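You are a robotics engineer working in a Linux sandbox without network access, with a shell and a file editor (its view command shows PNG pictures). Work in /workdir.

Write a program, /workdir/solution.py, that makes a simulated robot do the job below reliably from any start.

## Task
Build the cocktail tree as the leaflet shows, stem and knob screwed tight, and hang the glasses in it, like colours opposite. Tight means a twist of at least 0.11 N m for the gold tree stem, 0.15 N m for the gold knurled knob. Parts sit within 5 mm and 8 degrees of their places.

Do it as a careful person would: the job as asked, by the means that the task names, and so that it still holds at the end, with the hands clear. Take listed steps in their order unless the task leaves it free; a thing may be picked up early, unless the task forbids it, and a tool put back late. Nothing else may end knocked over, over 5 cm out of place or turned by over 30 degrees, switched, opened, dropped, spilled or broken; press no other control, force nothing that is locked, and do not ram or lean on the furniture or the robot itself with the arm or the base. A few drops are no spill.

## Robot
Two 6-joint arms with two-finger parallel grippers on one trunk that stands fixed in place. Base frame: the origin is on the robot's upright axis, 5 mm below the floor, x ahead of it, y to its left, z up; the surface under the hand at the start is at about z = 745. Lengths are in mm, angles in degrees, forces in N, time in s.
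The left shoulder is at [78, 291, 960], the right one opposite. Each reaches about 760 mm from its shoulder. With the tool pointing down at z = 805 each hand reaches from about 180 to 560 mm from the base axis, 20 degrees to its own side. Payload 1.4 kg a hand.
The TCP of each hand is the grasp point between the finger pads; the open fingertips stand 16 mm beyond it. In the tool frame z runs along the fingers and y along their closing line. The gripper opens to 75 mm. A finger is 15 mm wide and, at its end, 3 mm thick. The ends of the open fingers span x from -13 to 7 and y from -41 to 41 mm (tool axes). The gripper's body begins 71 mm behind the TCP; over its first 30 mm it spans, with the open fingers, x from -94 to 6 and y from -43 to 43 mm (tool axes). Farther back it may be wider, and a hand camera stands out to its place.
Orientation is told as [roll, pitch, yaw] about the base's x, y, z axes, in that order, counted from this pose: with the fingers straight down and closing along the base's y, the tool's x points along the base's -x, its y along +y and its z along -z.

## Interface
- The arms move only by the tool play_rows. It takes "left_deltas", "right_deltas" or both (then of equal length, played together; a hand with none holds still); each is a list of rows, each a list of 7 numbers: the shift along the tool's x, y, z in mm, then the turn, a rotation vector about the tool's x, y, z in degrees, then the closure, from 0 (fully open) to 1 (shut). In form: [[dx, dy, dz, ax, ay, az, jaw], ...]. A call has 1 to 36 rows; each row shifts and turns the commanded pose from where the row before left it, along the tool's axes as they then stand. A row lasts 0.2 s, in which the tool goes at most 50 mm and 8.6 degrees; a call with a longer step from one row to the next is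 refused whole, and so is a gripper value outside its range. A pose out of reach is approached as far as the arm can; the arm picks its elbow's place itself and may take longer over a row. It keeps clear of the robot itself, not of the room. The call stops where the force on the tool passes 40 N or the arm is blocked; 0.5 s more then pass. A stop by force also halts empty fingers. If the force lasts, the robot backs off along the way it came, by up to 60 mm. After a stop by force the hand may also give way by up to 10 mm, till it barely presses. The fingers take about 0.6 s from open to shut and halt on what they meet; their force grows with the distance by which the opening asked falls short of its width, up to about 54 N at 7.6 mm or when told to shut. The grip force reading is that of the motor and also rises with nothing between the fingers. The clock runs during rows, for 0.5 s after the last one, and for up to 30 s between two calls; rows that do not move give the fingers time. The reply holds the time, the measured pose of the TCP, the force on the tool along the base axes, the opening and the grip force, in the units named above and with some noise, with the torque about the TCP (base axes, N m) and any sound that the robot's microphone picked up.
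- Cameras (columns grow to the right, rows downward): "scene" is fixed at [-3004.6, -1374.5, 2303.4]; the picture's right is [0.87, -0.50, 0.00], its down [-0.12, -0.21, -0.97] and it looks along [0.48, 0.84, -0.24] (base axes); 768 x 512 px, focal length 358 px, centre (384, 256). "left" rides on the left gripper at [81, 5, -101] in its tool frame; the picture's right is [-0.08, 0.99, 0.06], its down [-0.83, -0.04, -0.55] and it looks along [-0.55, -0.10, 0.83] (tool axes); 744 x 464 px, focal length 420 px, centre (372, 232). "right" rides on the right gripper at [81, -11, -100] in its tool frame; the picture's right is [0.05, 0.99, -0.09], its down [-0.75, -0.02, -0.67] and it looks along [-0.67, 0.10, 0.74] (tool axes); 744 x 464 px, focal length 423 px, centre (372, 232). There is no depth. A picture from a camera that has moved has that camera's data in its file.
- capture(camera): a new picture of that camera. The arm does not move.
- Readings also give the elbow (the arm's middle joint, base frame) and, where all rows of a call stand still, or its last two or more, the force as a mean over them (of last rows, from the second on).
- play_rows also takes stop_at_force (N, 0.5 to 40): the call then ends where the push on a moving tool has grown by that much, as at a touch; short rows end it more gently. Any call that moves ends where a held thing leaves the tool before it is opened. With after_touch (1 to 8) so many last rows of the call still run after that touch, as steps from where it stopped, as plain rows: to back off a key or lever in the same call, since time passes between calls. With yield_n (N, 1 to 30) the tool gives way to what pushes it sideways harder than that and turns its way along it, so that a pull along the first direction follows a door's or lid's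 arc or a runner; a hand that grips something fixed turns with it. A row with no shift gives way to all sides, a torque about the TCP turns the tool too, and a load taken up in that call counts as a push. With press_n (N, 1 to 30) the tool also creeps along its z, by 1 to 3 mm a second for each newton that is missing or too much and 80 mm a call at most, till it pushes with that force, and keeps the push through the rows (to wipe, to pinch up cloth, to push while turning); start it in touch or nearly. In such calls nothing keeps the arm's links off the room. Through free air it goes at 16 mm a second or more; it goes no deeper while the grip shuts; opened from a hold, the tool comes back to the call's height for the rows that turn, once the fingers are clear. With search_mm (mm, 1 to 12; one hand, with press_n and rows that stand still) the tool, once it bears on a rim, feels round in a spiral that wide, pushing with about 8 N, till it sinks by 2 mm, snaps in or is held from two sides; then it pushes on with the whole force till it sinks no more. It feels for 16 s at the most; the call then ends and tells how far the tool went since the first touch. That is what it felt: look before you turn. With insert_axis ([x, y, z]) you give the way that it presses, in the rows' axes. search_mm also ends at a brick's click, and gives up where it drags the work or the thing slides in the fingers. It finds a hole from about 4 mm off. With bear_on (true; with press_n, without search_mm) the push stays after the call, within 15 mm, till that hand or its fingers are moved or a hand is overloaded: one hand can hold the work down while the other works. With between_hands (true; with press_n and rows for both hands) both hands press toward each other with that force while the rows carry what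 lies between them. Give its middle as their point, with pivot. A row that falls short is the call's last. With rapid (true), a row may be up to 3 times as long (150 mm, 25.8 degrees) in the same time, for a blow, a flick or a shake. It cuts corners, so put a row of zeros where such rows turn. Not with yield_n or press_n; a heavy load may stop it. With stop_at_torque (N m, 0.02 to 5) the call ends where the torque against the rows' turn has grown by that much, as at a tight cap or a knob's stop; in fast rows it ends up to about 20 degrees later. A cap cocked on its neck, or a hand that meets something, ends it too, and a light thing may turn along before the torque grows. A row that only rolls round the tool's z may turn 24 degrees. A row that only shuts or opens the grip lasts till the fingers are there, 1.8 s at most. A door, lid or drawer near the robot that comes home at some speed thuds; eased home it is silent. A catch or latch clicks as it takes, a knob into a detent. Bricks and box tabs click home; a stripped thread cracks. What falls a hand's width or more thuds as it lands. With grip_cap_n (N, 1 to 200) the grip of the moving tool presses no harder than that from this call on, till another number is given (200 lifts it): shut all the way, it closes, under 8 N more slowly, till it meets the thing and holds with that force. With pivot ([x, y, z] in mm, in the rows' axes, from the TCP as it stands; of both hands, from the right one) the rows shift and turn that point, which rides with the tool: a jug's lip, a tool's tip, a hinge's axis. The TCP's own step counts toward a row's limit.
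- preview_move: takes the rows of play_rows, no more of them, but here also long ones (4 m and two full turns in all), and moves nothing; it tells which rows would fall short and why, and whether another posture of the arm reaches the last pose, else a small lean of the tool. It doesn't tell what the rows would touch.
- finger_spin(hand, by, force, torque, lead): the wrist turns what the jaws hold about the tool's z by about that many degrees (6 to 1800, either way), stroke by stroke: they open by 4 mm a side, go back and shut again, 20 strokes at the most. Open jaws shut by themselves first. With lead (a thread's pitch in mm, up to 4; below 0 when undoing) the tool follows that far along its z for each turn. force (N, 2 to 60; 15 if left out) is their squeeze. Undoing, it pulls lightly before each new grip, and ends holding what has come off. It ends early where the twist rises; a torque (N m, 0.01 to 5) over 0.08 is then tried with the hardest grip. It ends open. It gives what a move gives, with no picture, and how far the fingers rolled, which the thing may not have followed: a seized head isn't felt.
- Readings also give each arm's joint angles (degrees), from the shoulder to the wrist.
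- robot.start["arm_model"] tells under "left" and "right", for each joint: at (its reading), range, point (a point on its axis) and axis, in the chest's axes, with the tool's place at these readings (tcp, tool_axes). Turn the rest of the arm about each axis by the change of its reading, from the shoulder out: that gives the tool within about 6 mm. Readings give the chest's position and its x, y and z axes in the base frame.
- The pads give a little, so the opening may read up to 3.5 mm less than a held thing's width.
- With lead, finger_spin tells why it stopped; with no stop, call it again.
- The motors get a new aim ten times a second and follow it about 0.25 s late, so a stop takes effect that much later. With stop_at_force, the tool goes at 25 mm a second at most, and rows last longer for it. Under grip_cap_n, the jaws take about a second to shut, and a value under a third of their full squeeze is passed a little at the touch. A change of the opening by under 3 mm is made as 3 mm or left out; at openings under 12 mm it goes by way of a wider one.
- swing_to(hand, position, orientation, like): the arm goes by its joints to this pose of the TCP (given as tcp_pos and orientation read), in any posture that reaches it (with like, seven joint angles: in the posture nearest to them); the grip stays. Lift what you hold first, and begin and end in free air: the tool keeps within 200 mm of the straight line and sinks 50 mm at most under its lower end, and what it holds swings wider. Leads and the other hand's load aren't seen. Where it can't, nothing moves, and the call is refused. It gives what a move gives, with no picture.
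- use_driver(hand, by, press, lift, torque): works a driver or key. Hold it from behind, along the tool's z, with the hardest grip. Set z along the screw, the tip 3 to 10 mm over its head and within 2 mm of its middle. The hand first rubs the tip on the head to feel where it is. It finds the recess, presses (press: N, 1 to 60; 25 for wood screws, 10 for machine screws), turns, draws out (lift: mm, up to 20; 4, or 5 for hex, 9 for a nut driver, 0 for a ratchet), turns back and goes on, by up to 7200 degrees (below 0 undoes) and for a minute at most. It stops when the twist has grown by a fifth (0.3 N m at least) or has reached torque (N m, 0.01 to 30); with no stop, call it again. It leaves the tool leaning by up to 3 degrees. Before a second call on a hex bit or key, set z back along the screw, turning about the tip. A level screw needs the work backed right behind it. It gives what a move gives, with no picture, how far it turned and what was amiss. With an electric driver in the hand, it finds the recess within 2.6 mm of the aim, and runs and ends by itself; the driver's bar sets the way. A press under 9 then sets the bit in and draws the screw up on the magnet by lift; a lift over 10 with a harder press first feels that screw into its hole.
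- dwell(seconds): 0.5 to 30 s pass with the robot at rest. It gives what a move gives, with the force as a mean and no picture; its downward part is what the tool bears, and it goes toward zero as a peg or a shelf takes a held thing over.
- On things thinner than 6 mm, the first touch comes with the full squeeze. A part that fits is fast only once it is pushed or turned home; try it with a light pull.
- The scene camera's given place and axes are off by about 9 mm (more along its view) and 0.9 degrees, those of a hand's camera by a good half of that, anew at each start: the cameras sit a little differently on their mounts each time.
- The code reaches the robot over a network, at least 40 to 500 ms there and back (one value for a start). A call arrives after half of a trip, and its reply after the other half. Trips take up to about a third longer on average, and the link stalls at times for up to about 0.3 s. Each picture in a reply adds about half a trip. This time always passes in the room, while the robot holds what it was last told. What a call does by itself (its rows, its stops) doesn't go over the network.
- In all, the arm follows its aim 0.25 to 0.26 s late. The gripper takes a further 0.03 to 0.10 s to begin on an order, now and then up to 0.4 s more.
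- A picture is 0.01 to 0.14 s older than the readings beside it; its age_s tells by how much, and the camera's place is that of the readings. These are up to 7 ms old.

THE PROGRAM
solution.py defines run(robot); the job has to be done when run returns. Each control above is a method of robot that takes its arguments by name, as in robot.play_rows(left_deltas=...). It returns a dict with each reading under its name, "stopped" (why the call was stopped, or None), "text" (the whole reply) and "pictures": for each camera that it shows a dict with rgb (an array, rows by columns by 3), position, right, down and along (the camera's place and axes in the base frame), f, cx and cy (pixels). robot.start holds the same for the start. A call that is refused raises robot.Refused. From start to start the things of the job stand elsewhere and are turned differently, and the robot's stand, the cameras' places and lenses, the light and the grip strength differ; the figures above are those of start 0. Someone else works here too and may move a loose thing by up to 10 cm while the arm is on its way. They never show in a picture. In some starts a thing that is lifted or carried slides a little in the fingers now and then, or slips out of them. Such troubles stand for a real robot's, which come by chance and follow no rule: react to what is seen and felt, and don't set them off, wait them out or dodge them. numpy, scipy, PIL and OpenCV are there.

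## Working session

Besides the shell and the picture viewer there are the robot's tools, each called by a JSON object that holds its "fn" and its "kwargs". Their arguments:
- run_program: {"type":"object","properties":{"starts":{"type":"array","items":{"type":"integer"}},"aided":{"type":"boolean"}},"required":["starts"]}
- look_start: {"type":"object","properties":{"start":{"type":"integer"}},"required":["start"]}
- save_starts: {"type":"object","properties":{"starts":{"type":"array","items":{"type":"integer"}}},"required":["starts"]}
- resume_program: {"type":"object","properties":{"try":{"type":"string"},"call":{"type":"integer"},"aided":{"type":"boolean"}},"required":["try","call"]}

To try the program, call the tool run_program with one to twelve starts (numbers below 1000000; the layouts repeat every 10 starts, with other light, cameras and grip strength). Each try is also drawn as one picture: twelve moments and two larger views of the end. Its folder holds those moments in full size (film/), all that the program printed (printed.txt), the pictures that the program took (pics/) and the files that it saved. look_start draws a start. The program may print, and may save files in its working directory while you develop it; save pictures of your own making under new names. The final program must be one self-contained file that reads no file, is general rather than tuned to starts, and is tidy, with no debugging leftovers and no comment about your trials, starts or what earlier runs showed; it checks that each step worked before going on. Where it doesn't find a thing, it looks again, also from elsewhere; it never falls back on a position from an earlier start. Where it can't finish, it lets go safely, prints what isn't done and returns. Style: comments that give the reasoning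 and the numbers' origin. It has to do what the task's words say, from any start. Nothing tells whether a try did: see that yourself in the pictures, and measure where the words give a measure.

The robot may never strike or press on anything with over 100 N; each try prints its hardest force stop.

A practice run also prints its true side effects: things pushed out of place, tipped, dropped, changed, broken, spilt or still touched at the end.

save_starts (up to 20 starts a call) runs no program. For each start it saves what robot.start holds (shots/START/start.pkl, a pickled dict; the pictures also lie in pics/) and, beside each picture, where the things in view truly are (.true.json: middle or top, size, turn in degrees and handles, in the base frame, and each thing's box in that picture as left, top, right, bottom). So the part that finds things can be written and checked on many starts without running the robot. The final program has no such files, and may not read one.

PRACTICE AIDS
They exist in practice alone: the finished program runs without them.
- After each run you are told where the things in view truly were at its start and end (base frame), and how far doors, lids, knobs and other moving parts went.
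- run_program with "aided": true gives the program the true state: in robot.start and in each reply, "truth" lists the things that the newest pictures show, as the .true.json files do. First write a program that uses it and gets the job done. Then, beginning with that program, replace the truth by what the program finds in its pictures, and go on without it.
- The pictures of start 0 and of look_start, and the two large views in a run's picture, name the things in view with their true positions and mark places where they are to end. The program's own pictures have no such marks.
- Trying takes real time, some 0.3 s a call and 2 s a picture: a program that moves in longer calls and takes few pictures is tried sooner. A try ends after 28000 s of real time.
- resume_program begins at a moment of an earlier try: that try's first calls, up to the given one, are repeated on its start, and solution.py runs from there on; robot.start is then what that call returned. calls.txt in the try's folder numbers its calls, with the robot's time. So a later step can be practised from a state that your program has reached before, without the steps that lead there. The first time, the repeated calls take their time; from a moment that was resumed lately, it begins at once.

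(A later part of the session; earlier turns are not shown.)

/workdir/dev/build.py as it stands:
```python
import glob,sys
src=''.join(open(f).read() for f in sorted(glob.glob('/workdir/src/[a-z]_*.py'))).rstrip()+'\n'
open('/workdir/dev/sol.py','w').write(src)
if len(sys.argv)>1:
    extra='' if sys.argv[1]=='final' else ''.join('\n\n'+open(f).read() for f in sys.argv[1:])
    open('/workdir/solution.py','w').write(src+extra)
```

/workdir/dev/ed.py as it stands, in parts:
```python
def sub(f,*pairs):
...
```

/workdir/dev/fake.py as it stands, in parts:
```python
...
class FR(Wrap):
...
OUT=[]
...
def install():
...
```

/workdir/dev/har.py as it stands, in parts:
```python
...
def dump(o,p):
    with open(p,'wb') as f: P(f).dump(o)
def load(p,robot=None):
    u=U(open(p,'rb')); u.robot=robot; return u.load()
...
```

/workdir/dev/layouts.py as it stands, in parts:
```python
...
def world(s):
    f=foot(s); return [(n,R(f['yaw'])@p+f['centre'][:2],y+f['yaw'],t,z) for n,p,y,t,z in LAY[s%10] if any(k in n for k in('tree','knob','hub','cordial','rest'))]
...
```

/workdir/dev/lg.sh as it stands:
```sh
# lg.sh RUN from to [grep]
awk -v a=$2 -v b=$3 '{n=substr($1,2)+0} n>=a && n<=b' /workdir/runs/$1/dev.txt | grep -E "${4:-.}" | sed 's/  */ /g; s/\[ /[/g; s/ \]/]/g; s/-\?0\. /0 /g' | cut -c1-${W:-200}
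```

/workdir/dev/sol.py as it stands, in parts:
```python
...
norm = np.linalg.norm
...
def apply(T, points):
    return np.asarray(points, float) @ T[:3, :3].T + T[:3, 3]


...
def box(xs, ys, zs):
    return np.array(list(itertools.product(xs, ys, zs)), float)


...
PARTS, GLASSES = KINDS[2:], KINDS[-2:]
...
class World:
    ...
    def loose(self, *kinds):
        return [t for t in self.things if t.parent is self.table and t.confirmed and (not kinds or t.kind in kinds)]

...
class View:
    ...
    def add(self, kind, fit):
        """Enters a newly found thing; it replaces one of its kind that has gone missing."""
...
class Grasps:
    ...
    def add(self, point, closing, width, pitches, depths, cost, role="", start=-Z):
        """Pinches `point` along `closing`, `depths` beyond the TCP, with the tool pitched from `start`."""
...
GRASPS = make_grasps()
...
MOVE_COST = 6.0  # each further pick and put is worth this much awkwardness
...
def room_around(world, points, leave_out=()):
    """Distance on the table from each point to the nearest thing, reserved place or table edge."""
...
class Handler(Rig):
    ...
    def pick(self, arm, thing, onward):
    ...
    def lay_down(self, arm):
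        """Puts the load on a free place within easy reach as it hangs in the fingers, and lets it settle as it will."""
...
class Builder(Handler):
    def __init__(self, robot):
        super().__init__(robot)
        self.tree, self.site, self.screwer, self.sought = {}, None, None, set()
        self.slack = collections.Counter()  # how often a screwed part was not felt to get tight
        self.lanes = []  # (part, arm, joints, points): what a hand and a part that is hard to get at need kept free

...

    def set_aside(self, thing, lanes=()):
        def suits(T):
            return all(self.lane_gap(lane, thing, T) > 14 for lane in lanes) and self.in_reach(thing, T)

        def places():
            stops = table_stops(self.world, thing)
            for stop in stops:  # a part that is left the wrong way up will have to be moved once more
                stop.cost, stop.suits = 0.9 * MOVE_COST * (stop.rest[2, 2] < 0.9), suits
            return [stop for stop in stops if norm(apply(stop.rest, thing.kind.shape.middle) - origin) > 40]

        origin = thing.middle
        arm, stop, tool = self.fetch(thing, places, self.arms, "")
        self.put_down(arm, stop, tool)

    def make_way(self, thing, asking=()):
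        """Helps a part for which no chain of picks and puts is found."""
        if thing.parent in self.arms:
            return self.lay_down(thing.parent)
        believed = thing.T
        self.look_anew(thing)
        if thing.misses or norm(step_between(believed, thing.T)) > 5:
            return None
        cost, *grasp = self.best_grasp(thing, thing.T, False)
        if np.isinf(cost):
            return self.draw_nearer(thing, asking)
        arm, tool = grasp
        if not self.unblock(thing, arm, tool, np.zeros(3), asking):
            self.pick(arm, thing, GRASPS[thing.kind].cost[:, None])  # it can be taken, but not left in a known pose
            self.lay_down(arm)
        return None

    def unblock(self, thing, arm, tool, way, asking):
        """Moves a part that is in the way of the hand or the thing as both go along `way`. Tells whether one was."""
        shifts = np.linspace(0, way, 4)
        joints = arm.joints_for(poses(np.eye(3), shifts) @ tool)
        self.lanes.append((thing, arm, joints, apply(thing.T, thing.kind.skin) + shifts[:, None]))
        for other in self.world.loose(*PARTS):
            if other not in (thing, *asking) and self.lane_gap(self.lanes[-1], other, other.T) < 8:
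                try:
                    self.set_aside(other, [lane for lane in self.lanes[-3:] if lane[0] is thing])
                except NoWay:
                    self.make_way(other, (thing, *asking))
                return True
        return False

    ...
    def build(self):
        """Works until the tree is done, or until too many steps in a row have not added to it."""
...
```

```bash
cd /workdir/src; cat g_motion.py; cat ../dev/har.py; cat ../dev/fk.sh; cat ../dev/ed.py
```

```text
# ======================================================================================================
# Moving without touching anything
# ======================================================================================================

TRAVEL_MARGIN = 18.0  # the soft joints cut corners and trail by about a centimetre
LEVER = np.array([7, 7, 6, 4, 3, 1.5])  # about the mm that the hand moves for a degree of each joint


class Trouble(Exception):
    """A step did not go as planned. The caller looks again and plans anew."""


class NoWay(Trouble):
    def __init__(self, thing):
        super().__init__(f"there is no way to handle the {thing.kind.name}")
        self.thing = thing


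@functools.lru_cache(maxsize=64)
def hand_spheres(opening):
    """Rows of (x, y, z, radius) in the tool frame that cover the fingers, the gripper's body and the camera."""
    zs, backs, thicks = np.array(FINGER[::-1]).T
    rows = []
    for z in (15, 10, 5, -1, -8, -16, -24, -32, -40, -48):
        back, thick = np.interp(z, zs, backs), np.interp(z, zs, thicks)
        for t in np.linspace(0, 1, 2 + int((FINGER_FRONT - back) / 11)):
            r = (thick + t * (min(thick, 3) - thick)) / 2
            x = FINGER_FRONT - r + t * (back - FINGER_FRONT + 2 * r)
            rows += [(x, side * (opening / 2 + r), z, r + 0.04 * (15 - z)) for side in (-1, 1)]
    half = max(43.0, opening / 2 + 20)
    rows += [(*p, 8) for p in box(np.linspace(-94, 2, 6), np.linspace(5 - half, half - 5, 5), [-62])]
    rows += [(*p, 26) for p in box((-76, -12), (-20, 20), [-92])]
    rows += [(-44, 0, -130, 38), (30, 0, -118, 14), (60, 0, -118, 14), (90, -8, -110, 20), (90, 8, -110, 20)]
    return np.array(rows)


def carried(stack, points):
    """The points as each pose of a stack places them."""
    return points @ stack[:, :3, :3].transpose(0, 2, 1) + stack[:, None, :3, 3]


def link_spheres(posture):
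    """Centres and radii of spheres that cover the forearm and the wrist."""
    centres = [posture.elbow + t * (posture.wrist - posture.elbow) for t in (0, 0.25, 0.5, 0.75, 1)]
    centres += [posture.knuckle, posture.knuckle - 65 * posture.under]
    return np.stack(centres, axis=1), np.array([55, 50, 45, 45, 45, 40, 40.0])


def reach_cost(joints):
    """0 well inside the joints' ranges, rising toward their ends and a straight elbow; inf beyond them."""
    low = JOINT_LOW + [0, 0, FOREARM_BEND + 6, 0, 0, 0]
    margin = np.nan_to_num(np.minimum(joints - low, JOINT_HIGH - joints), nan=-1.0)
    return np.where(margin.min(-1) < 2, np.inf, (np.clip(1 - margin / [15, 15, 35, 10, 25, 20], 0, 1) ** 2).sum(-1))


class Obstacles:
    """What one arm has to keep clear of, as things stand now."""

    def __init__(self, world, arm, leave_out=(), other_arm=True, slack=0.0):
        self.arm, self.height, self.fence, self.unlucky = arm, world.height - slack, world.fence, world.unlucky
        self.bodies = [(t.kind.shape, t.T, -slack) for t in world.things if t not in leave_out and t is not arm.held]
        self.bodies += [(PLATE, pose(p=-Z * lower), 18) for lower in (0, 70)]  # a hand under it would be trapped
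        if other_arm:
            self.bodies += [(*body, 30) for a in world.arms if a is not arm for body in a.bodies()]

    def gaps(self, centres, radii):
        """For each row of sphere centres, the gap (up to 30) to each obstacle."""
        radii = np.broadcast_to(radii, centres.shape[:2])
        gaps = np.full((len(centres), len(self.bodies) + 2), 30.0)
        gaps[:, -1] = (centres[..., 2] - self.height - radii).min(1)
        if len(self.fence):  # the leaflet leans back from somewhere behind the parts
            beyond = (centres[..., :2] @ self.fence[:, :2].T + self.fence[:, 2]).max(-1)
            gaps[:, -2] = ((centres[..., 2] - self.height) / 2 - beyond - radii).min(1)
        low, high = centres.min((0, 1)), centres.max((0, 1))
        for k, (shape, T, pad) in enumerate(self.bodies):
            middle, bound = apply(T, shape.middle), shape.radius + pad + 30
            if norm(middle - np.clip(middle, low, high)) < bound + 50:
                near = ((centres - middle) ** 2).sum(-1) < (bound + radii) ** 2
                if near.any():
                    gap = np.full(near.shape, 30.0)
                    gap[near] = shape.distance(apply(inv(T), centres[near])) - radii[near] - pad
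                    gaps[:, k] = gap.min(1)
        return np.minimum(gaps, 30)

    def of_spheres(self, centres, radii):
        return self.gaps(centres, radii).min(1)

    def stigma(self, tools):
        """A cost for tool poses near those that have failed before, so that something else is tried."""
        return sum(4 * (norm((tools - tool)[:, :3] * [60, 60, 60, 1], axis=(1, 2)) < 30) for tool in self.unlucky)

    def of_hand(self, tools, spheres):
        return self.of_spheres(carried(tools, spheres[:, :3]), spheres[:, 3])

    def of_links(self, posture):
        return self.of_spheres(*link_spheres(posture))

    def of_postures(self, joints, opening=None):
        return self.posture_gaps(joints, opening).min(1)

    def posture_gaps(self, joints, opening=None):
        """For each set of joint readings, the gap of the whole arm and its load to each obstacle."""
        arm = self.arm
        posture = Posture(arm, joints + arm.joint_errors(joints))
        spheres = hand_spheres(round(max(arm.opening, 75 * (1 - arm.jaw)) if opening is None else opening))
        if arm.held:
            skin = apply(arm.held.local, arm.held.kind.skin)
            spheres = np.vstack([spheres, np.c_[skin, np.full(len(skin), 2.0)]])
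        centres = carried(arm.base_error() @ posture.tool, spheres[:, :3])
        own_base = norm(centres[:, ::-6, :2] - arm.base[:2], axis=-1).min(1) - 100
        return np.c_[np.minimum(self.gaps(centres, spheres[:, 3]), self.gaps(*link_spheres(posture))), own_base]

    def route(self, start, goal):
        """Via points in joint space from start to goal: the shortest free path through a small road map."""
        raised = [q + [0, -min(lift, q[1] + 55), bend, 0, 0, 0] for q in (start, goal)
                  for lift, bend in ((8, 0), (18, 0), (30, 10), (45, 15), (15, 15), (35, 35))]
        drawn = np.random.default_rng(0).uniform([-40, -45, 50, 20, 60, -40], [40, 25, 120, 85, 120, 40], (40, 6))
        drawn[:, [0, 5]] += np.linspace(start, goal, 40)[:, [0, 5]]
        nodes = np.vstack([start, goal, raised, drawn])
        shifts = np.vstack([unit(box((-1, 0, 1), (-1, 0, 1), (0.1, 1.3))) * far for far in (35, 100)])
        ends = Posture(self.arm, nodes[:2]).tool
        escapes = [*(poses(np.eye(3), shifts)[:, None] @ ends), *(backed_off(ends, far) for far in (25, 50, 90))]
        escapes = self.arm.joints(np.vstack(escapes))
        more = np.vstack([nodes, escapes[np.isfinite(reach_cost(escapes))]])
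        for road_map, share in ((nodes, 1), (more, 1), (more, 0.5), (more, 0.2)):
            vias = self.shortest(road_map, share)
            if vias is not None:
                return vias
        raise Trouble(f"the {self.arm.name} arm finds no free way")

    def shortest(self, nodes, share):
        """The shortest path from the first node to the second; a link is checked only when it is about to be used.
        Toward what is close at either end, only a share of the usual margin is kept."""
        gaps = self.posture_gaps(nodes)
        margin = TRAVEL_MARGIN * np.where(gaps[:2].min(0) < TRAVEL_MARGIN, share, (1 + share) / 2)
        keep = np.isfinite(reach_cost(nodes)) & (gaps > margin).all(1) | (np.arange(len(nodes)) < 2)
        nodes, gaps = nodes[keep], gaps[keep]
        length = norm((nodes[:, None] - nodes) * LEVER, axis=-1)
        cost, free = length + 40, set()
        while True:
            total, before = dijkstra(cost, indices=1, return_predecessors=True)
            if np.isinf(total[0]):
                return None
            path = [0]
            while path[-1] != 1:
                path.append(before[path[-1]])
            for i, j in zip(path, path[1:]):
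                if (i, j) not in free:
                    t = np.linspace(0, 1, 3 + int(length[i, j] / 18))[:, None]
                    # An end may lie close to something; the way then has to draw away from that thing.
                    gain = margin / 150 * length[i, j]
                    needed = np.minimum(np.minimum(gaps[i] + gain * t, gaps[j] + gain * (1 - t)) - 2, margin)
                    if (self.posture_gaps(nodes[i] + t * (nodes[j] - nodes[i])) < needed).any():
                        cost[i, j] = cost[j, i] = np.inf
                        break
                    free.add((i, j))
            else:
                return nodes[path]


def paced(tools, speed):
    """Picks rows from a fine sequence of tool poses: `speed` mm and 8 degrees a row at most, eased at both ends."""
    shift = norm(np.diff(tools[:, :3, 3], axis=0), axis=1)
    turn = norm(np.diff(tools[:, :3, :3], axis=0), axis=(1, 2)) / 2 ** 0.5 / DEG
    progress = np.r_[0, np.cumsum(np.maximum(shift / speed, turn / 7.6))]
    steps = np.r_[0.5, np.ones(max(0, int(np.ceil(progress[-1] - 1.3)))), 0.55, 0.25]
    marks = np.cumsum(steps) * progress[-1] / steps.sum()
    return [*tools[np.searchsorted(progress, marks[:-1])], tools[-1]]


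class Rig:
    """The robot's controls, in terms of true poses."""

    def __init__(self, robot):
        self.robot = robot
        self.arms = [Arm(name, robot.start) for name in ("left", "right")]
        self.world = World(self.arms)
        for arm in self.arms:
            self.world.see(arm, robot.start["pictures"][arm.name])

    def other(self, arm):
        return self.arms[arm is self.arms[0]]

    def call(self, control, **arguments):
        try:
            reply = getattr(self.robot, control)(**arguments)
        except self.robot.Refused as refusal:
            raise Trouble(f"{control} was refused: {refusal}") from None
        for arm in self.arms:
            arm.note(reply)
        return reply

    def look(self, arm):
        return self.world.see(arm, self.robot.capture(camera=arm.name)["pictures"][arm.name])

    def play(self, arm, aims, **options):
        """Sends the commanded pose through the aims, one a row. Returns the last reply."""
        for first in range(0, len(aims), 36):
            chunk = aims[first:first + 36]
            steps = [inv(a) @ b for a, b in zip([arm.aim, *chunk], chunk)]
            rows = [[*map(float, step[:3, 3]), *map(float, rotvec(step)), float(arm.jaw)] for step in steps]
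            reply = self.call("play_rows", **{arm.name + "_deltas": rows}, **options)
            # A stop makes the reading the commanded pose. After a row that fell short it is only a guess at it.
            short = f"{arm.name} hand out of reach" in reply["text"]
            arm.aim = arm.read if reply["stopped"] or short else chunk[-1]
            arm.adrift = (arm.adrift or short) and not reply["stopped"]
            if reply["stopped"] or short:
                break
        return reply

    def freely(self, arm, aims):
        stopped = self.play(arm, aims)["stopped"]
        if stopped:
            raise Trouble(f"the {arm.name} arm was stopped on its way: {stopped}")

    def travel(self, arm, joints):
        """Goes to the joint readings through free air."""
        for _ in range(3):
            vias = Obstacles(self.world, arm).route(arm.joints(arm.read), joints)
            vias[0] = np.nan_to_num(arm.joints(arm.aim) - vias[0]) + vias[0]
            fine = [np.linspace(a, b, 2 + int(norm((b - a) * LEVER) * 2)) for a, b in zip(vias, vias[1:])]
            self.freely(arm, [aim for leg in fine for aim in paced(Posture(arm, leg).tool, 32 if arm.held else 45)])
            if not arm.adrift:
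                break
            self.anchor(arm)

    def anchor(self, arm):
        """Over many rows the commanded pose drifts from their sum. A swing to the present pose makes it known again."""
        turn = Rotation.from_matrix(arm.read[:3, :3] @ DOWN).as_euler("xyz", degrees=True)
        arm.aim, arm.adrift = arm.read, False
        self.call("swing_to", hand=arm.name, position=arm.read[:3, 3].tolist(), orientation=turn.tolist(),
                  like=np.insert(arm.joints(arm.read), 2, 0).tolist())

    def line(self, arm, T, speed):
        """Rows that take the tool straight to the true pose T, allowing for its present lag behind the aim."""
        joints = arm.joints_for(T)
        if np.isnan(joints).any():
            raise Trouble(f"a pose is out of the {arm.name} arm's reach")
        step = step_between(arm.read, Posture(arm, joints).tool)
        count = int(max(norm(step[:3]) / speed, norm(step[3:]) / 6)) + 1
        return [nudged(arm.aim, step * (k + 1) / count) for k in range(count)]

    def move(self, arm, T, speed=15, within=np.inf):
        """Goes straight to T, and repeats what is left of the way until friction leaves less than `within`."""
        for _ in range(4):
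            self.freely(arm, self.line(arm, T, speed))
            if norm(step_between(arm.T, T) * [1, 1, 1, 0.7, 0.7, 0.7]) < within:
                break

    def relax(self, arm):
        """Takes the aim back to where the tool is, so that the hand does not spring away when it lets go."""
        step = step_between(arm.aim, arm.read)
        count = int(max(norm(step[:3]) / 12, norm(step[3:]) / 4)) + 1
        self.freely(arm, [nudged(arm.aim, step * (k + 1) / count) for k in range(count)])

    def open(self, arm, opening):
        arm.jaw = 1 - min(opening, 75) / 75
        return self.play(arm, [arm.aim])

    def shut(self, arm, force):
        arm.jaw = 1.0
        return self.play(arm, [arm.aim] * 2, grip_cap_n=force)


"""dev harness"""
import sys,os,pickle,time,traceback,functools,io
os.environ['OPENBLAS_NUM_THREADS']='1'
import sol as S
from sol import *
from dbg import overlay
cv2.setNumThreads(1)
np.set_printoptions(precision=1,suppress=True,linewidth=200)
LOG=None; N=[0]; CLK=[0]; TRUTH=[None]
def log(*a):
    global LOG
    if LOG is None: LOG=open('dev.txt','w')
    print(f'[{N[0]} {CLK[0]:.0f}]',*a,file=LOG,flush=True)
def say(*a): print(f'[{N[0]}]',*a); log('##',*a)
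class P(pickle.Pickler):
    def persistent_id(s,o):
        if isinstance(o,S.Kind): return S.KINDS.index(o)
        if isinstance(o,Wrap): return 'robot'
        if isinstance(o,S.Fit): return 'none'
class U(pickle.Unpickler):
    robot=None
    def persistent_load(s,i): return s.robot if i=='robot' else None if i=='none' else S.KINDS[i]
def dump(o,p):
    with open(p,'wb') as f: P(f).dump(o)
def load(p,robot=None):
    u=U(open(p,'rb')); u.robot=robot; return u.load()
def checkpoint(rig,tag=''):
    os.makedirs('ck',exist_ok=True); dump(rig,f'ck/{N[0]}.pkl'); log('CHECKPOINT',tag)
class Wrap:
    def __init__(s,robot): s._r=robot; s.start=robot.start; s.Refused=robot.Refused
    def __getattr__(s,name):
        def f(**k):
            r=getattr(s._r,name)(**k); N[0]+=1; CLK[0]=r.get('clock',CLK[0]); s.last=r
            if r.get('truth'): TRUTH[0]=r['truth']
            if name!='capture':
                h=k.get('hand') or ('left' if 'left_deltas' in k else 'right'); rows=k.get(h+'_deltas')
                log(h[0],*([len(rows),np.sum(rows,0)[:6],round(rows[-1][6],2)] if rows else []),{a:b for a,b in k.items() if 'deltas' not in a and a!='hand'} or '','->',np.array(r[h+'_tcp_pos']),np.array(r[h+'_orientation']),'F',np.array(r[h+'_contact_force']),'t',r[h+'_ft_torque'][2],'w',r[h+'_width'],r[h+'_gripper_force'],'STOP '+r['stopped'] if r['stopped'] else '',*[l for l in r['text'].split('\n') if not l.startswith(('left','right','chest','head','clock','truth'))])
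            return r
        return f
_see=S.World.see
def see(s,arm,data):
    os.makedirs('ov',exist_ok=True); n=s.pictures+1
    w,nw=s.white,s.not_white; s.white,s.not_white=w.astype(np.uint8),nw.astype(np.uint8)
    dump((s,arm,{**data,'rgb':cv2.imencode('.png',data['rgb'],[cv2.IMWRITE_PNG_COMPRESSION,1])[1]}),f'ov/{n}.pkl'); s.white,s.not_white=w,nw
    before={t:t.local.copy() for t in s.things}; t0=time.process_time()
    v=_see(s,arm,data)
    cv2.imwrite(f'ov/{n}.jpg',overlay(S,v)[...,::-1],[cv2.IMWRITE_JPEG_QUALITY,92])
    o=[]
    for t in s.things:
        nm=t.kind.name.replace('branch rest','rest')[:4]
        if t not in before: o.append(f'NEW {nm}{t.middle}')
        elif t is arm.held or norm(step_between(before[t],t.local))>4: o.append(f'{"HELD " if t is arm.held else ""}{nm}{step_between(before[t],t.local)}'+(f' s{t.fit.support:.2f}/{t.fit.share:.2f}' if t.seen_in==n else ' unseen'))
        elif t.misses: o.append(f'{nm} m{t.misses}')
    o+=[f'GONE {t.kind.name}' for t in before if t not in s.things]
    log(f'PIC {n} {arm.name[0]} {time.process_time()-t0:.1f}s',sum(t.seen_in==n for t in s.things),'; '.join(o))
    return v
def hook(): S.World.see=see
def trace(cls,*names):
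    for n in names:
        def mk(f,n):
            def g(s,*a,**k):
                log('>>',n,*[x.name if isinstance(x,(Arm,Kind)) else f'{x.kind.name}{x.middle}' if isinstance(x,Thing) else f'stop{x.rest[:3,3]}{x.release[:3,2]}' if isinstance(x,Stop) else x if isinstance(x,np.ndarray) and x.size<4 else '' for x in a]); return f(s,*a,**k)
            return g
        setattr(cls,n,mk(getattr(cls,n),n))
def resume(robot,run,call):
    N[0]=call; return load(f'/workdir/runs/{run}/ck/{call}.pkl',Wrap(robot))
def tr(name): return [(*[int(x) for x in t['centre']],int(t['yaw']),t['tilt']) for t in TRUTH[0] if name in t['name']]
def extra(r): return [l for l in r['text'].split('\n') if not l.startswith(('left','right','chest','head','clock','truth'))]
def alltrace():
    hook(); trace(Handler,'pick','put_down','look_anew','fetch'); trace(Builder,'draw_foot','set_aside','push','rake_in','ease_over','make_way','lay_down','verify')
    f=Builder.press_home
    def ph(s,arm,slot,*a):
        rel=lambda:np.r_[(inv(s.place_of(slot))@arm.held.T)[:3,3],(inv(s.place_of(slot))@arm.held.T)[:2,2]/DEG]
        b=rel(); r=f(s,arm,slot,*a); log('## press',slot,b,'->',rel(),r); return r
    Builder.press_home=ph
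def drive(robot,H=None,most=4):
    tr_=[]
    ns=Builder.next_step
    def step(s,*a): checkpoint(s); return ns(s,*a)
    Builder.next_step=step
    sb=Builder.setback
    def setback(s,t): log('## TROUBLE',t,[f'{f.name}:{f.lineno}' for f in traceback.extract_tb(t.__traceback__) if 'sol' in f.filename][2:]); print(N[0],end=' '); sb(s,t); tr_.append(len(s.tree)); assert tr_.count(len(s.tree))<most,'enough'
    Builder.setback=setback
    H=H or Builder(Wrap(robot))
    try: H.build(); H.finish()
    except AssertionError: pass
    except Exception: say(traceback.format_exc()[-300:])
    say('END',len(H.tree),'pics',H.world.pictures,'cpu',round(time.process_time()))
def startno(): return int(os.getcwd().split('start')[-1])
def until_stem():
    def f(*a): raise AssertionError
    Builder.insert=f
def tumble(robot,kinds):
    """lets parts go in odd poses just above the table, then has them set right again"""
    rng=np.random.default_rng(startno()); todo=list(kinds); state=[0]
    def step(s,free):
        w=s.world; held=next((a.held for a in s.arms if a.held),None)
        assert todo
        kind=todo[0]; s.find([kind],held)
        if s.site is None: s.choose_site(); w.reserved=[]
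        if state[0]==0:
            t=held or min(w.loose(kind),key=w.remoteness)
            def stops():
                o=[]
                for st in table_stops(w,t)[::3]:
                    R=rot(rng.uniform(0,360)*Z)@(rot(104*Y) if kind is BRANCH else rot(rng.uniform(50,70)*Y))
                    o.append(Stop(pose(R,[*st.rest[:2,3],w.height-(kind.shape.points@R[2]).min()])))
                return [x for x in o if w.table_margin(x.rest[None,:3,3])[0]>130]
            arm,st,tool=s.fetch(t,stops,s.arms,''); lk=Rig.look; Rig.look=lambda r,a:lk(r,a) if a.held else None
            try: s.put_down(arm,st,tool)
            finally: Rig.look=lk
            s.lost_at=t.middle; w.forget(t); s.move(arm,s.hover(arm,arm.T,up=60),10); state[0]=1; s.old=list(w.things); say('tumbled',kind.name)
        else:
            t=held or min([t for t in w.loose(kind)],key=lambda t:t.T[2,2]+2*(t in s.old)); say('found',kind.name,t.T[2,:3].round(2))
            if state[0]<5 and t.T[2,2]<.9:
                state[0]+=1
                s.put_down(*s.fetch(t,lambda:[x for x in table_stops(w,t) if x.release[2,2]>.9],s.arms,'seat'))
            say('set right',t.T[2,:3].round(2),t.misses); todo.pop(0); state[0]=0
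    Builder.next_step=step; S.PATIENCE=60; drive(robot,most=8)
def limit(n):
    ns=Builder.next_step
    def step(s,*a):
        assert N[0]<n; return ns(s,*a)
    Builder.next_step=step
cd /workdir/dev; export OPENBLAS_NUM_THREADS=1; python3 build.py; echo ${@:-0 30 40 1 21 2 12 3 33 4 24 34 5 15 6 16 26 7 37 8 9 49} | xargs -n 1 -P 2 timeout 500 python3 fake.py 2>&1 | sed 's| draw_nearer,plan_hook||g' | cut -c1-${C:-270}
def sub(f,*pairs):
    p=f'/workdir/src/{f}' if not f.startswith('/') else f
    import glob
    p=glob.glob(p+'*')[0]; s=open(p).read()
    for a,b in zip(pairs[::2],pairs[1::2]):
        if isinstance(a,tuple):
            i=s.index(a[0]); j=s.index(a[1],i) if a[1] else len(s); s=s[:i]+b+s[j:]
        else:
            assert s.count(a)==1,(s.count(a),a); s=s.replace(a,b)
    open(p,'w').write(s)
```

```bash
cd /workdir/dev; ls ../runs/036_start108/ck | sort -n | tr '\n' ' '; W=150 bash lg.sh 036_start108 0 900 '>>|##' | head -90; cat top.py; cat fake.py
```

```text
0.pkl 51.pkl 68.pkl 88.pkl 106.pkl 125.pkl 144.pkl 157.pkl 175.pkl 229.pkl 236.pkl 261.pkl 277.pkl 317.pkl 325.pkl 346.pkl 363.pkl 424.pkl 432.pkl 450.pkl 470.pkl 487.pkl 503.pkl 521.pkl 542.pkl 562.pkl 582.pkl 604.pkl 628.pkl 647.pkl 666.pkl 685.pkl 704.pkl 723.pkl 743.pkl 762.pkl 782.pkl 801.pkl 820.pkl 842.pkl 862.pkl 884.pkl 904.pkl 925.pkl 942.pkl 961.pkl 979.pkl 1001.pkl 1020.pkl 1038.pkl 1058.pkl 1078.pkl 1095.pkl 1116.pkl 1138.pkl 1154.pkl 1174.pkl 1191.pkl 1212.pkl 1228.pkl [12 25] >> look_anew pink glass[509.2 -114.7 782.1]
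[14 28] >> look_anew purple glass[693.9 -131.4 782.]
[16 31] >> look_anew branch[629. 418.8 760.9]
[20 39] >> look_anew purple glass[839.5 -17.3 781.7]
[24 47] >> look_anew pink glass[680.3 -280 781.7]
[28 55] >> set_aside branch[488.9 212.7 750.2]
[28 55] >> fetch branch[488.9 212.7 750.2] 
[28 55] >> pick left branch[488.9 212.7 750.2] 
[41 71] >> put_down left stop[444.9 416.8 765.7][-0.1 0.2 1.] 
[51 84] >> set_aside knob[489.6 86.6 757.7]
[51 84] >> fetch knob[489.6 86.6 757.7] 
[51 84] >> pick left knob[489.6 86.6 757.7] 
[61 96] >> put_down left stop[380 580 746.5][0 0 1.] 
[68 111] >> draw_foot
[88 173] >> draw_foot
[106 202] >> draw_foot
[125 234] >> set_aside branch[651.8 211.9 770.1]
[125 234] >> fetch branch[651.8 211.9 770.1] 
[125 234] >> pick left branch[651.8 211.9 770.1] 
[136 255] >> put_down left stop[537.5 524.7 762.6][0.3 0.4 -0.9] 
[144 268] >> set_aside branch[769.2 272.2 752.3]
[144 268] >> fetch branch[769.2 272.2 752.3] 
[144 268] >> make_way branch[769.2 272.2 752.3]
[144 268] >> look_anew branch[769.2 272.2 752.3]
[146 273] >> push left branch[769.4 272.3 752.3]
[157 327] >> set_aside branch[720.8 212.7 752.2]
[157 327] >> fetch branch[720.8 212.7 752.2] 
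[157 327] >> pick left branch[720.8 212.7 752.2] 
[168 340] >> put_down left stop[524.9 416.8 767.6][-0.1 0.2 1.] 
[175 354] >> set_aside hub[859.8 -119.7 759.9]
[175 354] >> fetch hub[859.8 -119.7 759.9] 
[175 354] >> make_way hub[859.8 -119.7 759.9]
[175 354] >> look_anew hub[859.8 -119.7 759.9]
[179 364] >> rake_in left purple glass[837.5 -15.8 784.3]
[179 364] >> fetch branch[419.6 461.7 751.8] 
[179 364] >> pick left branch[419.6 461.7 751.8] 
[191 412] >> put_down left stop[356.8 464.9 767.8][0.2 -0.1 1.] 
[198 425] >> pick left branch[399.7 440 751.8] 
[206 438] >> push left purple glass[838. -15.4 783.9]
[217 467] >> push left purple glass[790.1 -65.5 783.9]
[229 492] >> set_aside branch[750.5 -17.9 838.9]
[229 492] >> fetch branch[750.5 -17.9 838.9] 
[229 492] >> put_down left stop[435.1 -176.8 767.5][0.1 -0.2 1.] 
[236 505] >> set_aside hub[859.7 -119.9 759.5]
[236 505] >> fetch hub[859.7 -119.9 759.5] 
[236 505] >> make_way hub[859.7 -119.9 759.5]
[236 505] >> look_anew hub[859.7 -119.9 759.5]
[240 516] >> set_aside purple glass[694.5 -129.5 783.7] 
[240 516] >> fetch purple glass[694.5 -129.5 783.7] 
[240 516] >> pick right purple glass[694.5 -129.5 783.7] 
[251 548] >> put_down right stop[560 0 746.7][0 0 1.] 
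[261 563] >> set_aside hub[858.9 -120.8 760.7]
[261 563] >> fetch hub[858.9 -120.8 760.7] 
[261 563] >> make_way hub[858.9 -120.8 760.7]
[261 563] >> look_anew hub[858.9 -120.8 760.7]
[263 569] >> set_aside pink glass[678. -278.9 785.] 
[263 569] >> fetch pink glass[678. -278.9 785.] 
[263 569] >> pick right pink glass[678. -278.9 785.] 
[270 596] >> put_down right stop[460 -20 748.1][0 0 1.] 
[277 609] >> set_aside hub[858.4 -121.1 761.3]
[277 609] >> fetch hub[858.4 -121.1 761.3] 
[277 609] >> make_way hub[858.4 -121.1 761.3]
[277 609] >> look_anew hub[858.4 -121.1 761.3]
[279 614] >> rake_in right stem[902.6 -310.2 767.1]
[279 614] >> fetch branch[460.1 -222.1 753.3] 
[279 614] >> pick right branch[460.1 -222.1 753.3] 
[289 646] >> push right stem[902.6 -310.2 767.1]
[300 674] >> push right stem[879.4 -355.8 767.7]
[317 703] >> set_aside branch[828. -363.9 839.9]
[317 703] >> fetch branch[828. -363.9 839.9] 
[317 703] >> put_down right stop[455.1 -283.2 769.][0.1 0.2 1.] 
[325 718] >> set_aside hub[858.3 -121.3 760.8]
[325 718] >> fetch hub[858.3 -121.3 760.8] 
[325 718] >> make_way hub[858.3 -121.3 760.8]
[325 718] >> look_anew hub[858.3 -121.3 760.8]
[327 723] >> set_aside pink glass[505.6 -115.9 784.9] 
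[327 723] >> fetch pink glass[505.6 -115.9 784.9] 
[327 723] >> pick right pink glass[505.6 -115.9 784.9] 
[338 745] >> put_down right stop[500 -400 748.][0 0 1.] 
[346 757] >> set_aside hub[858.5 -121.2 760.7]
[346 757] >> fetch hub[858.5 -121.2 760.7] 
[346 757] >> make_way hub[858.5 -121.2 760.7]
[346 757] >> look_anew hub[858.5 -121.2 760.7]
[348 762] >> set_aside purple glass[738.5 -90.4 785.] 
[348 762] >> fetch purple glass[738.5 -90.4 785.] 
[348 762] >> pick right purple glass[738.5 -90.4 785.] 
[356 780] >> put_down right stop[620 -420 747.9][0 0 1.] 
[363 791] >> set_aside hub[858.9 -120.3 760.5]
[363 791] >> fetch hub[858.9 -120.3 760.5] 
[363 791] >> make_way hub[858.9 -120.3 760.5]
from har import *
def top(H,sc=.5):
    w=H.world; im=np.full((int(950*sc),int(1600*sc),3),60,np.uint8)
    px=lambda p:np.c_[(800-np.atleast_2d(p)[:,1])*sc,(950-np.atleast_2d(p)[:,0])*sc].astype(np.int32)
    g=box(MAP_X,MAP_Y,[0]); cv2.fillConvexPoly(im,cv2.convexHull(px(g[w.table_margin(g)>0])),(235,235,235))
    col={GOLD:(200,160,0),WALNUT:(90,50,20),MARBLE:(60,100,70),BEECH:(220,180,140),PINK:(255,120,170),PURPLE:(130,60,200)}
    for t in sorted(w.things,key=lambda t:t.middle[2]):
        for c,k in zip(t.kind.shape.corners,t.kind.shape.colours): cv2.fillConvexPoly(im,cv2.convexHull(px(apply(t.T,c))),col[k])
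    for a in H.arms:
        for sh,T in a.bodies():
            for c in sh.corners: cv2.polylines(im,[cv2.convexHull(px(apply(T,c)))],True,(0,0,0))
        cv2.circle(im,tuple(px(a.base)[0].tolist()),int(690*sc),(255,0,0))
    if H.site is not None: cv2.circle(im,tuple(px(H.site)[0].tolist()),int(130*sc),(0,0,255))
    return im
def why(o,q):
    p=Posture(o.arm,(q+o.arm.joint_errors(q))[None]); return f'q{q} all{o.of_postures(q[None])} links{o.of_links(p)} hand{o.of_hand(p.tool,hand_spheres(45))}'
if __name__=='__main__':
    from lm import mont
    mont([top(load(f)) for f in sys.argv[1:]],cols=2,labels=[f[-12:] for f in sys.argv[1:]])
"""kinematic stand-in: tests planning and flow only"""
from har import *
import layouts,har
from top import why
class FR(Wrap):
    Refused=KeyError
    def __init__(s): pass
def make(s):
    s0,w=load('lay.pkl')[s%10]
    for t in list(w.things):
        if not t.confirmed and sum(u.kind is t.kind for u in w.things)>t.kind.count: w.forget(t)
    f0,f=layouts.foot(s0),layouts.foot(s)
    foot=[t for t in w.things if t.kind is FOOT][0]
    M=pose(rot((f['yaw']-f0['yaw'])*Z),[*f['centre'][:2],0])@pose(p=-foot.local[:3,3]*[1,1,0])
    for t in w.things: t.local=M@t.local; t.seen_from=[X*0,X*100]; t.misses=0
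    tm=World.table_margin
    grid=box(MAP_X,MAP_Y,[0]); m=tm(w,apply(inv(M),grid)).reshape(w.white.shape)
    w.white,w.not_white=(m>0)*1.,(m<=0)*1.
    H=Builder.__new__(Builder); Rig.__init__=lambda s,r:None; H.arms=w.arms; H.world=w; H.__init__(None); H.robot=FR(); H.s=s
    for a in H.arms: a.read=a.aim=Posture(a,PARKED).tool
    return H
Arm.adrift=Thing.seated=False
OUT=[]
def play(s,arm,aims,**k):
    N[0]+=1
    if np.isnan(arm.joints(aims[-1])).any(): OUT.append('NAN'); return {'stopped':None}
    arm.read=arm.aim=aims[-1]
    if arm.jaw<1: arm.opening=75*(1-arm.jaw)
    arm.twist=0
    return {'stopped':None}
def shut(s,arm,f): arm.jaw=1.; arm.opening=s.wd
def look(s,arm):
    w=s.world; w.pictures+=1
    for t in w.things: t.seen_in=w.pictures; t.seen_from.append(arm.camera.T[:3,3])
ap=Handler.approach
def approach(s,arm,t,on):
    way=ap(s,arm,t,on); sk=min(norm(step_between(t.T@x,arm.T)[3:]) for x in GRASPS[t.kind].tools[way])>9; s.wd=GRASPS[t.kind].width[way]; OUT.append(arm.name[0].upper()+t.kind.name[:2]+'~'*int(sk)); return way
def press(s,arm,slot,*a):
    arm.read=arm.aim=shifted(arm.read,-Z*(s.height_over(arm.held,slot)-a[1])); tilt=angle_between(arm.held.T[:3,2]*np.sign(arm.held.T[2,2]),Z); OUT.append('+'+(f'{tilt:.0f}' if tilt>2.5 else '')); return True
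ins=Handler.inspect
def inspect(s,*a,**k):
    r=ins(s,*a,**k)
    if r is None: OUT.append('(blind)')
    return r
def tag(name,t):
    f=getattr(Builder,name)
    def g(s,*a,**k): OUT.append(t(s,*a) if callable(t) else t); return f(s,*a,**k)
    setattr(Builder,name,g)
def install():
    Rig.play,Rig.shut,Rig.look,Handler.approach,Builder.press_home,Handler.inspect=play,shut,look,approach,press,inspect
    Builder.run_down=lambda *a:1
    def anchor(s,a): a.adrift=False
    Rig.anchor=anchor
    World.see=lambda *a:None; FR.start={'pictures':{'left':0,'right':0}}
    tag('set_aside','>'); tag('push',lambda s,a,t:f'{a.name[0]}{"RAKE" if a.held else "PUSH"}-{t.kind.name[:2]}{s.world.remoteness(t):.0f}'); tag('lay_down','LAY'); tag('draw_foot',lambda s:f'DRAG{norm((s.site-s.foot.middle)[:2]):.0f}')
    def setback(s,t):
        OUT.append(f'[{t} '+','.join(f.name for f in traceback.extract_tb(t.__traceback__)[2:] if 'sol' in f.filename and f.name not in('next_step','travel','route'))+']')
        if s.attempted is not None: s.world.unlucky.append(s.attempted)
        dump(s,f'/tmp/f{s.s}.pkl'); assert sum(x[0]=='[' for x in OUT)<2
    rt=Obstacles.route
    def route(o,a,b):
        try: return rt(o,a,b)
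        except Trouble:
            if not any(x[0]=='q' for x in OUT): OUT.append(why(o,a)+' -> '+why(o,b))
            raise
    Obstacles.route=route
    Builder.setback=setback
    ns=Builder.next_step
    def step(s,*a):
        if len(OUT)>90: raise RuntimeError('loop')
        return ns(s,*a)
    Builder.next_step=step
if __name__=='__main__':
    install()
    for s in map(int,sys.argv[1:]):
        OUT.clear(); H=make(s); t0=time.time()
        try: H.build()
        except AssertionError: pass
        except Exception: OUT.append(traceback.format_exc()[-300:] if len(OUT)<90 else 'LOOP'); dump(H,f'/tmp/f{s}.pkl')
        print(s,len(H.tree),f'{time.time()-t0:.0f}s',H.site[:2],' '.join(OUT).replace('> ','>').replace(' +','+'),flush=True)
        if 'Error' in OUT[-1]: sys.exit(255)
```

```bash
cd /workdir/dev; W=150 bash lg.sh 036_start108 363 700 '>>|##' | grep -v fetch | head -70; R=../runs/036_start108/ck; python3 top.py $R/51.pkl $R/470.pkl $R/562.pkl $R/628.pkl
```

```text
[363 791] >> set_aside hub[858.9 -120.3 760.5]
[363 791] >> make_way hub[858.9 -120.3 760.5]
[363 791] >> look_anew hub[858.9 -120.3 760.5]
[365 797] >> rake_in right hub[859. -120.3 760.6]
[365 797] >> pick right branch[483. -239.9 752.6] 
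[373 814] >> push right hub[859. -120.2 760.6]
[384 838] >> push right hub[824.3 -70.8 761.1]
[398 869] >> push right hub[816.6 -121.8 760.9]
[412 898] >> push right hub[756.7 -116.3 761.]
[424 928] >> set_aside branch[706.3 -94.7 847.7]
[424 928] >> put_down right stop[455.1 -243.2 768.5][0.1 0.2 1.] 
[432 942] >> make_way stem[862.9 -421.5 767.2]
[432 942] >> look_anew stem[862.9 -421.5 767.2]
[434 947] >> set_aside pink glass[499.7 -400.5 785.3] 
[434 947] >> pick right pink glass[499.7 -400.5 785.3] 
[442 960] >> put_down right stop[440 -100 748.][0 0 1.] 
[450 973] >> make_way stem[862.7 -421.8 767.2]
[450 973] >> look_anew stem[862.7 -421.8 767.2]
[452 979] >> set_aside purple glass[621.8 -419.7 785.9] 
[452 979] >> pick right purple glass[621.8 -419.7 785.9] 
[460 990] >> put_down right stop[560 -100 748.1][0 0 1.] 
[470 1004] >> make_way stem[862.2 -422. 767.3]
[470 1004] >> look_anew stem[862.2 -422. 767.3]
[472 1009] >> pick right stem[862.6 -422.4 767.3] 
[479 1020] >> lay_down right
[479 1020] >> put_down right stop[586.6 -322.4 767.9][-0.9 -0.5 0.2] 
[487 1034] >> make_way stem[518.5 -361. 766.7]
[487 1034] >> look_anew stem[518.5 -361. 766.7]
[489 1039] >> pick right stem[517.9 -359.5 766.9] 
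[496 1048] >> lay_down right
[496 1048] >> put_down right stop[591.2 -328.1 768.3][-0.9 -0.4 0.] 
[503 1058] >> make_way stem[519.6 -360.9 766.3]
[503 1058] >> look_anew stem[519.6 -360.9 766.3]
[505 1062] >> pick right stem[520.2 -360.3 766.2] 
[513 1073] >> lay_down right
[513 1073] >> put_down right stop[590.7 -327.2 768.2][-0.9 -0.4 0.] 
[521 1082] >> make_way stem[521.2 -360.7 766.4]
[521 1082] >> look_anew stem[521.2 -360.7 766.4]
[523 1086] >> pick right stem[521.2 -360.4 766.1] 
[535 1101] >> lay_down right
[535 1101] >> put_down right stop[590.8 -327.2 768.2][-0.9 -0.4 0.] 
[542 1109] >> make_way stem[520.6 -360 766.5]
[542 1109] >> look_anew stem[520.6 -360 766.5]
[544 1115] >> pick right stem[520.6 -359.9 766.6] 
[554 1128] >> lay_down right
[554 1128] >> put_down right stop[590.7 -327. 768.1][-0.9 -0.4 0.] 
[562 1137] >> make_way stem[521.1 -360.5 766.4]
[562 1137] >> look_anew stem[521.1 -360.5 766.4]
[564 1141] >> pick right stem[521. -360.2 766.2] 
[572 1153] >> lay_down right
[572 1153] >> put_down right stop[590.5 -326.7 768.1][-0.9 -0.4 0.] 
[582 1164] >> make_way stem[520.4 -361.4 766.2]
[582 1164] >> look_anew stem[520.4 -361.4 766.2]
[584 1169] >> pick right stem[520.7 -361.2 766.3] 
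[594 1182] >> lay_down right
[594 1182] >> put_down right stop[590.5 -326.6 768.1][-0.9 -0.4 -0.] 
[604 1193] >> make_way stem[521.9 -362. 766.2]
[604 1193] >> look_anew stem[521.9 -362. 766.2]
[606 1198] >> pick right stem[522.1 -361.9 766.4] 
[618 1212] >> lay_down right
[618 1212] >> put_down right stop[590 -325.6 768.1][-0.9 -0.4 0.] 
[628 1223] >> make_way stem[522.9 -360.5 766.3]
[628 1223] >> look_anew stem[522.9 -360.5 766.3]
[630 1228] >> pick right stem[523.4 -360.2 766.3] 
[639 1240] >> lay_down right
[639 1240] >> put_down right stop[589.9 -325.5 768.][-0.9 -0.4 0.] 
[647 1249] >> make_way stem[520.5 -360.8 766.3]
[647 1249] >> look_anew stem[520.5 -360.8 766.3]
[649 1253] >> pick right stem[520.5 -360.8 766.5] 
[657 1264] >> lay_down right
```

View /tmp/m.png

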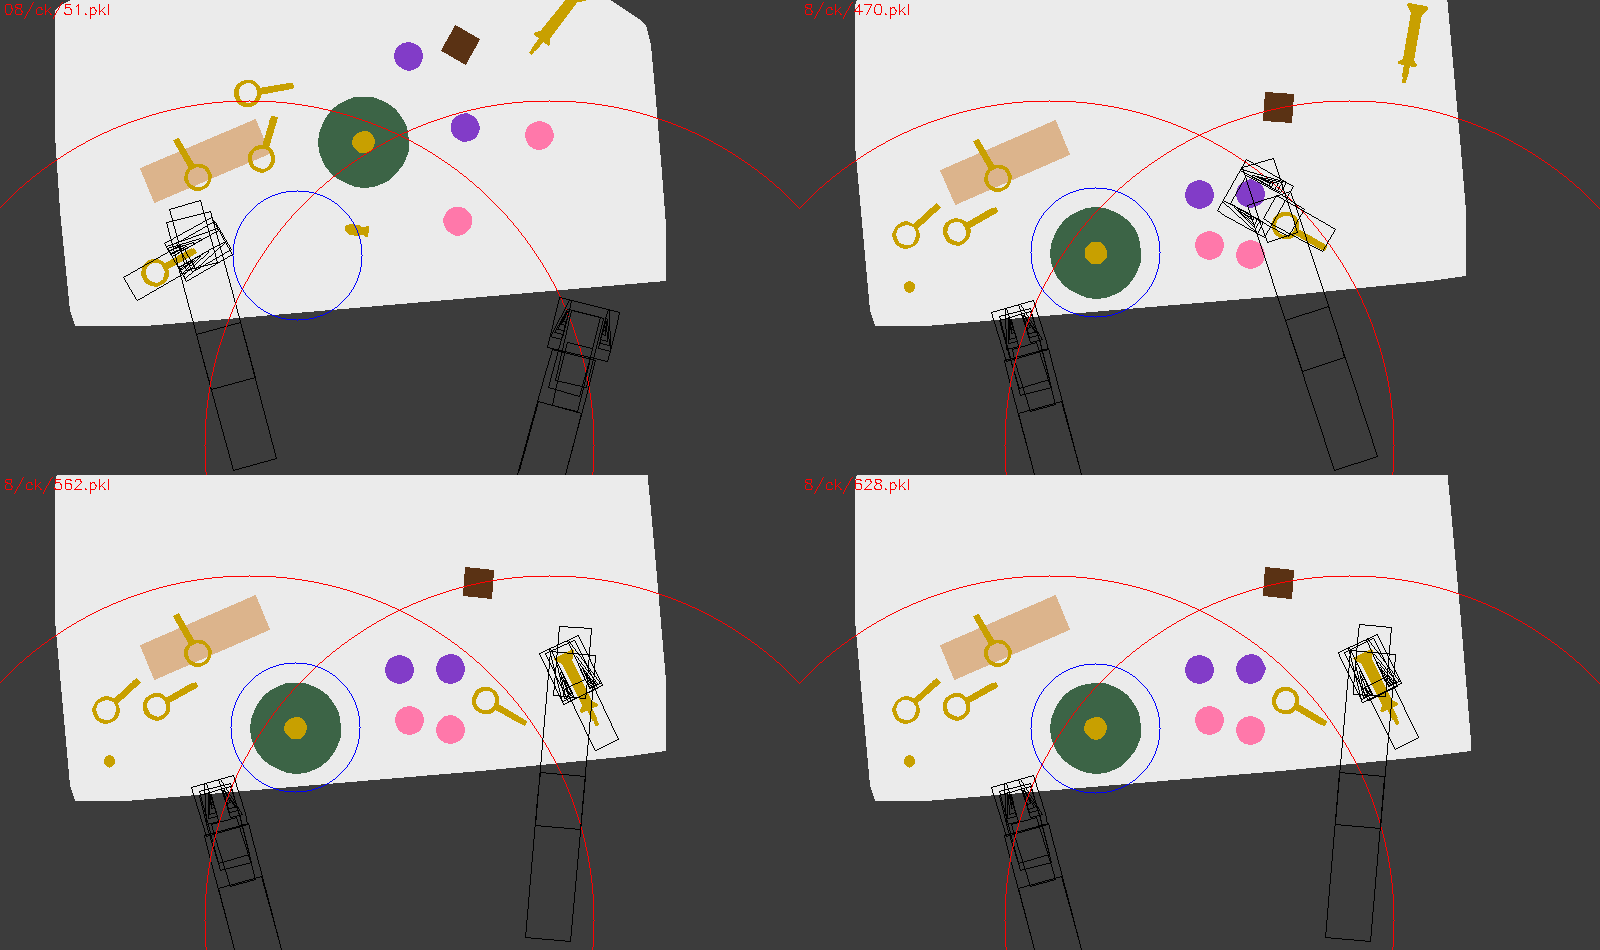

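```bash
cd /workdir/dev; cp -r ../src src_036; cat > e1.py <<'EOF'
from ed import sub
sub('j_',
'''    def set_aside(self, thing, lanes=()):
        def suits(T):''','''    def relay(self):
        """The place where the arms would best pass each other a part by way of the table, if no others lay about."""
        grid = box(range(220, 700, 20), range(-300, 301, 20), [self.world.height])
        room = room_around(self.world, grid, self.world.loose(*PARTS))
        far = np.max([norm((grid - arm.base)[:, :2], axis=1) for arm in self.arms], axis=0)
        return grid[np.argmax(np.minimum(room, 60) - abs(far - 480) / 4)]

    def set_aside(self, thing, lanes=()):
        def suits(T):''',
'''                stop.cost, stop.suits = 0.9 * MOVE_COST * (stop.rest[2, 2] < 0.9), suits
''','''                stop.cost, stop.suits = 0.9 * MOVE_COST * (stop.rest[2, 2] < 0.9), suits
                stop.cost += np.interp(norm(apply(stop.rest, thing.kind.shape.middle) - relay), (90, 160), (9, 0))
''',
'''        origin = thing.middle
        arm, stop''','''        origin, relay = thing.middle, self.relay()
        arm, stop''',
('''        if not self.unblock(thing, arm, tool, np.zeros(3), asking):''','''    def unblock'''),
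'''        if self.unblock(thing, arm, tool, np.zeros(3), asking):
            return None
        relay = self.relay()
        for other in sorted(self.world.loose(*PARTS), key=lambda t: norm(t.middle - relay)):
            if thing in self.brought and other not in (thing, *asking) and norm(other.middle - relay) < 150:
                return self.set_aside(other)
        self.brought.add(thing)
        self.pick(arm, thing, GRASPS[thing.kind].cost[:, None])  # it can be taken, but not left in a known pose
        return self.lay_down(arm)

''',
'''        self.slack = collections''','''        self.brought = set()  # the parts that have been laid within easy reach
        self.slack = collections''')
EOF
python3 e1.py; python3 build.py
cat > fk2.py <<'EOF'
from fake import *
install()
for f in sys.argv[1:]:
    H=load(f,FR()); H.s='ck'; H.brought=getattr(H,'brought',set()); OUT.clear(); t0=time.time()
    for t in H.world.things: t.misses=0
    try: H.build()
    except AssertionError: pass
    except Exception: OUT.append(traceback.format_exc()[-300:] if len(OUT)<90 else 'LOOP'); dump(H,f'/tmp/fck.pkl')
    print(f,len(H.tree),f'{time.time()-t0:.0f}s',H.relay(),' '.join(OUT).replace('> ','>').replace(' +','+'),flush=True)
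EOF
R=../runs/036_start108/ck; export OPENBLAS_NUM_THREADS=1; (timeout 500 python3 fk2.py $R/470.pkl &  timeout 500 python3 fk2.py $R/175.pkl; wait)
```

```text
../runs/036_start108/ck/470.pkl 11 18s [440.    0.  748.1] Rst~ LAY Rst Lst Lst Lst+ >Rpu Rhu+ Lkn+ Lbr~ Lbr+ Lbr+ Lbr Lbr Lbr Lbr+ Lbr+ Lpi+ Rpu Lpu+ Rpu+ Lpi+
../runs/036_start108/ck/175.pkl 11 169s [440.    0.  747.1] >Lbr Lbr lRAKE-pu846 lRAKE-pu793 lRAKE-pu748 >>>Rpu >>Rpu >>Rpi >Rbr Rbr rRAKE-st867 rRAKE-st828 rRAKE-st771 >>Rbr rRAKE-hu844 rRAKE-hu818 rRAKE-hu758 >>Rhu~ Rst~ Rst Lst+ Rhu+ Lkn+ Rbr Lbr Lbr+ Lbr+ Lbr Lbr Lbr Lbr+ Lbr+ Lpi+ Lpu+ Rpu+ Lpi+
```

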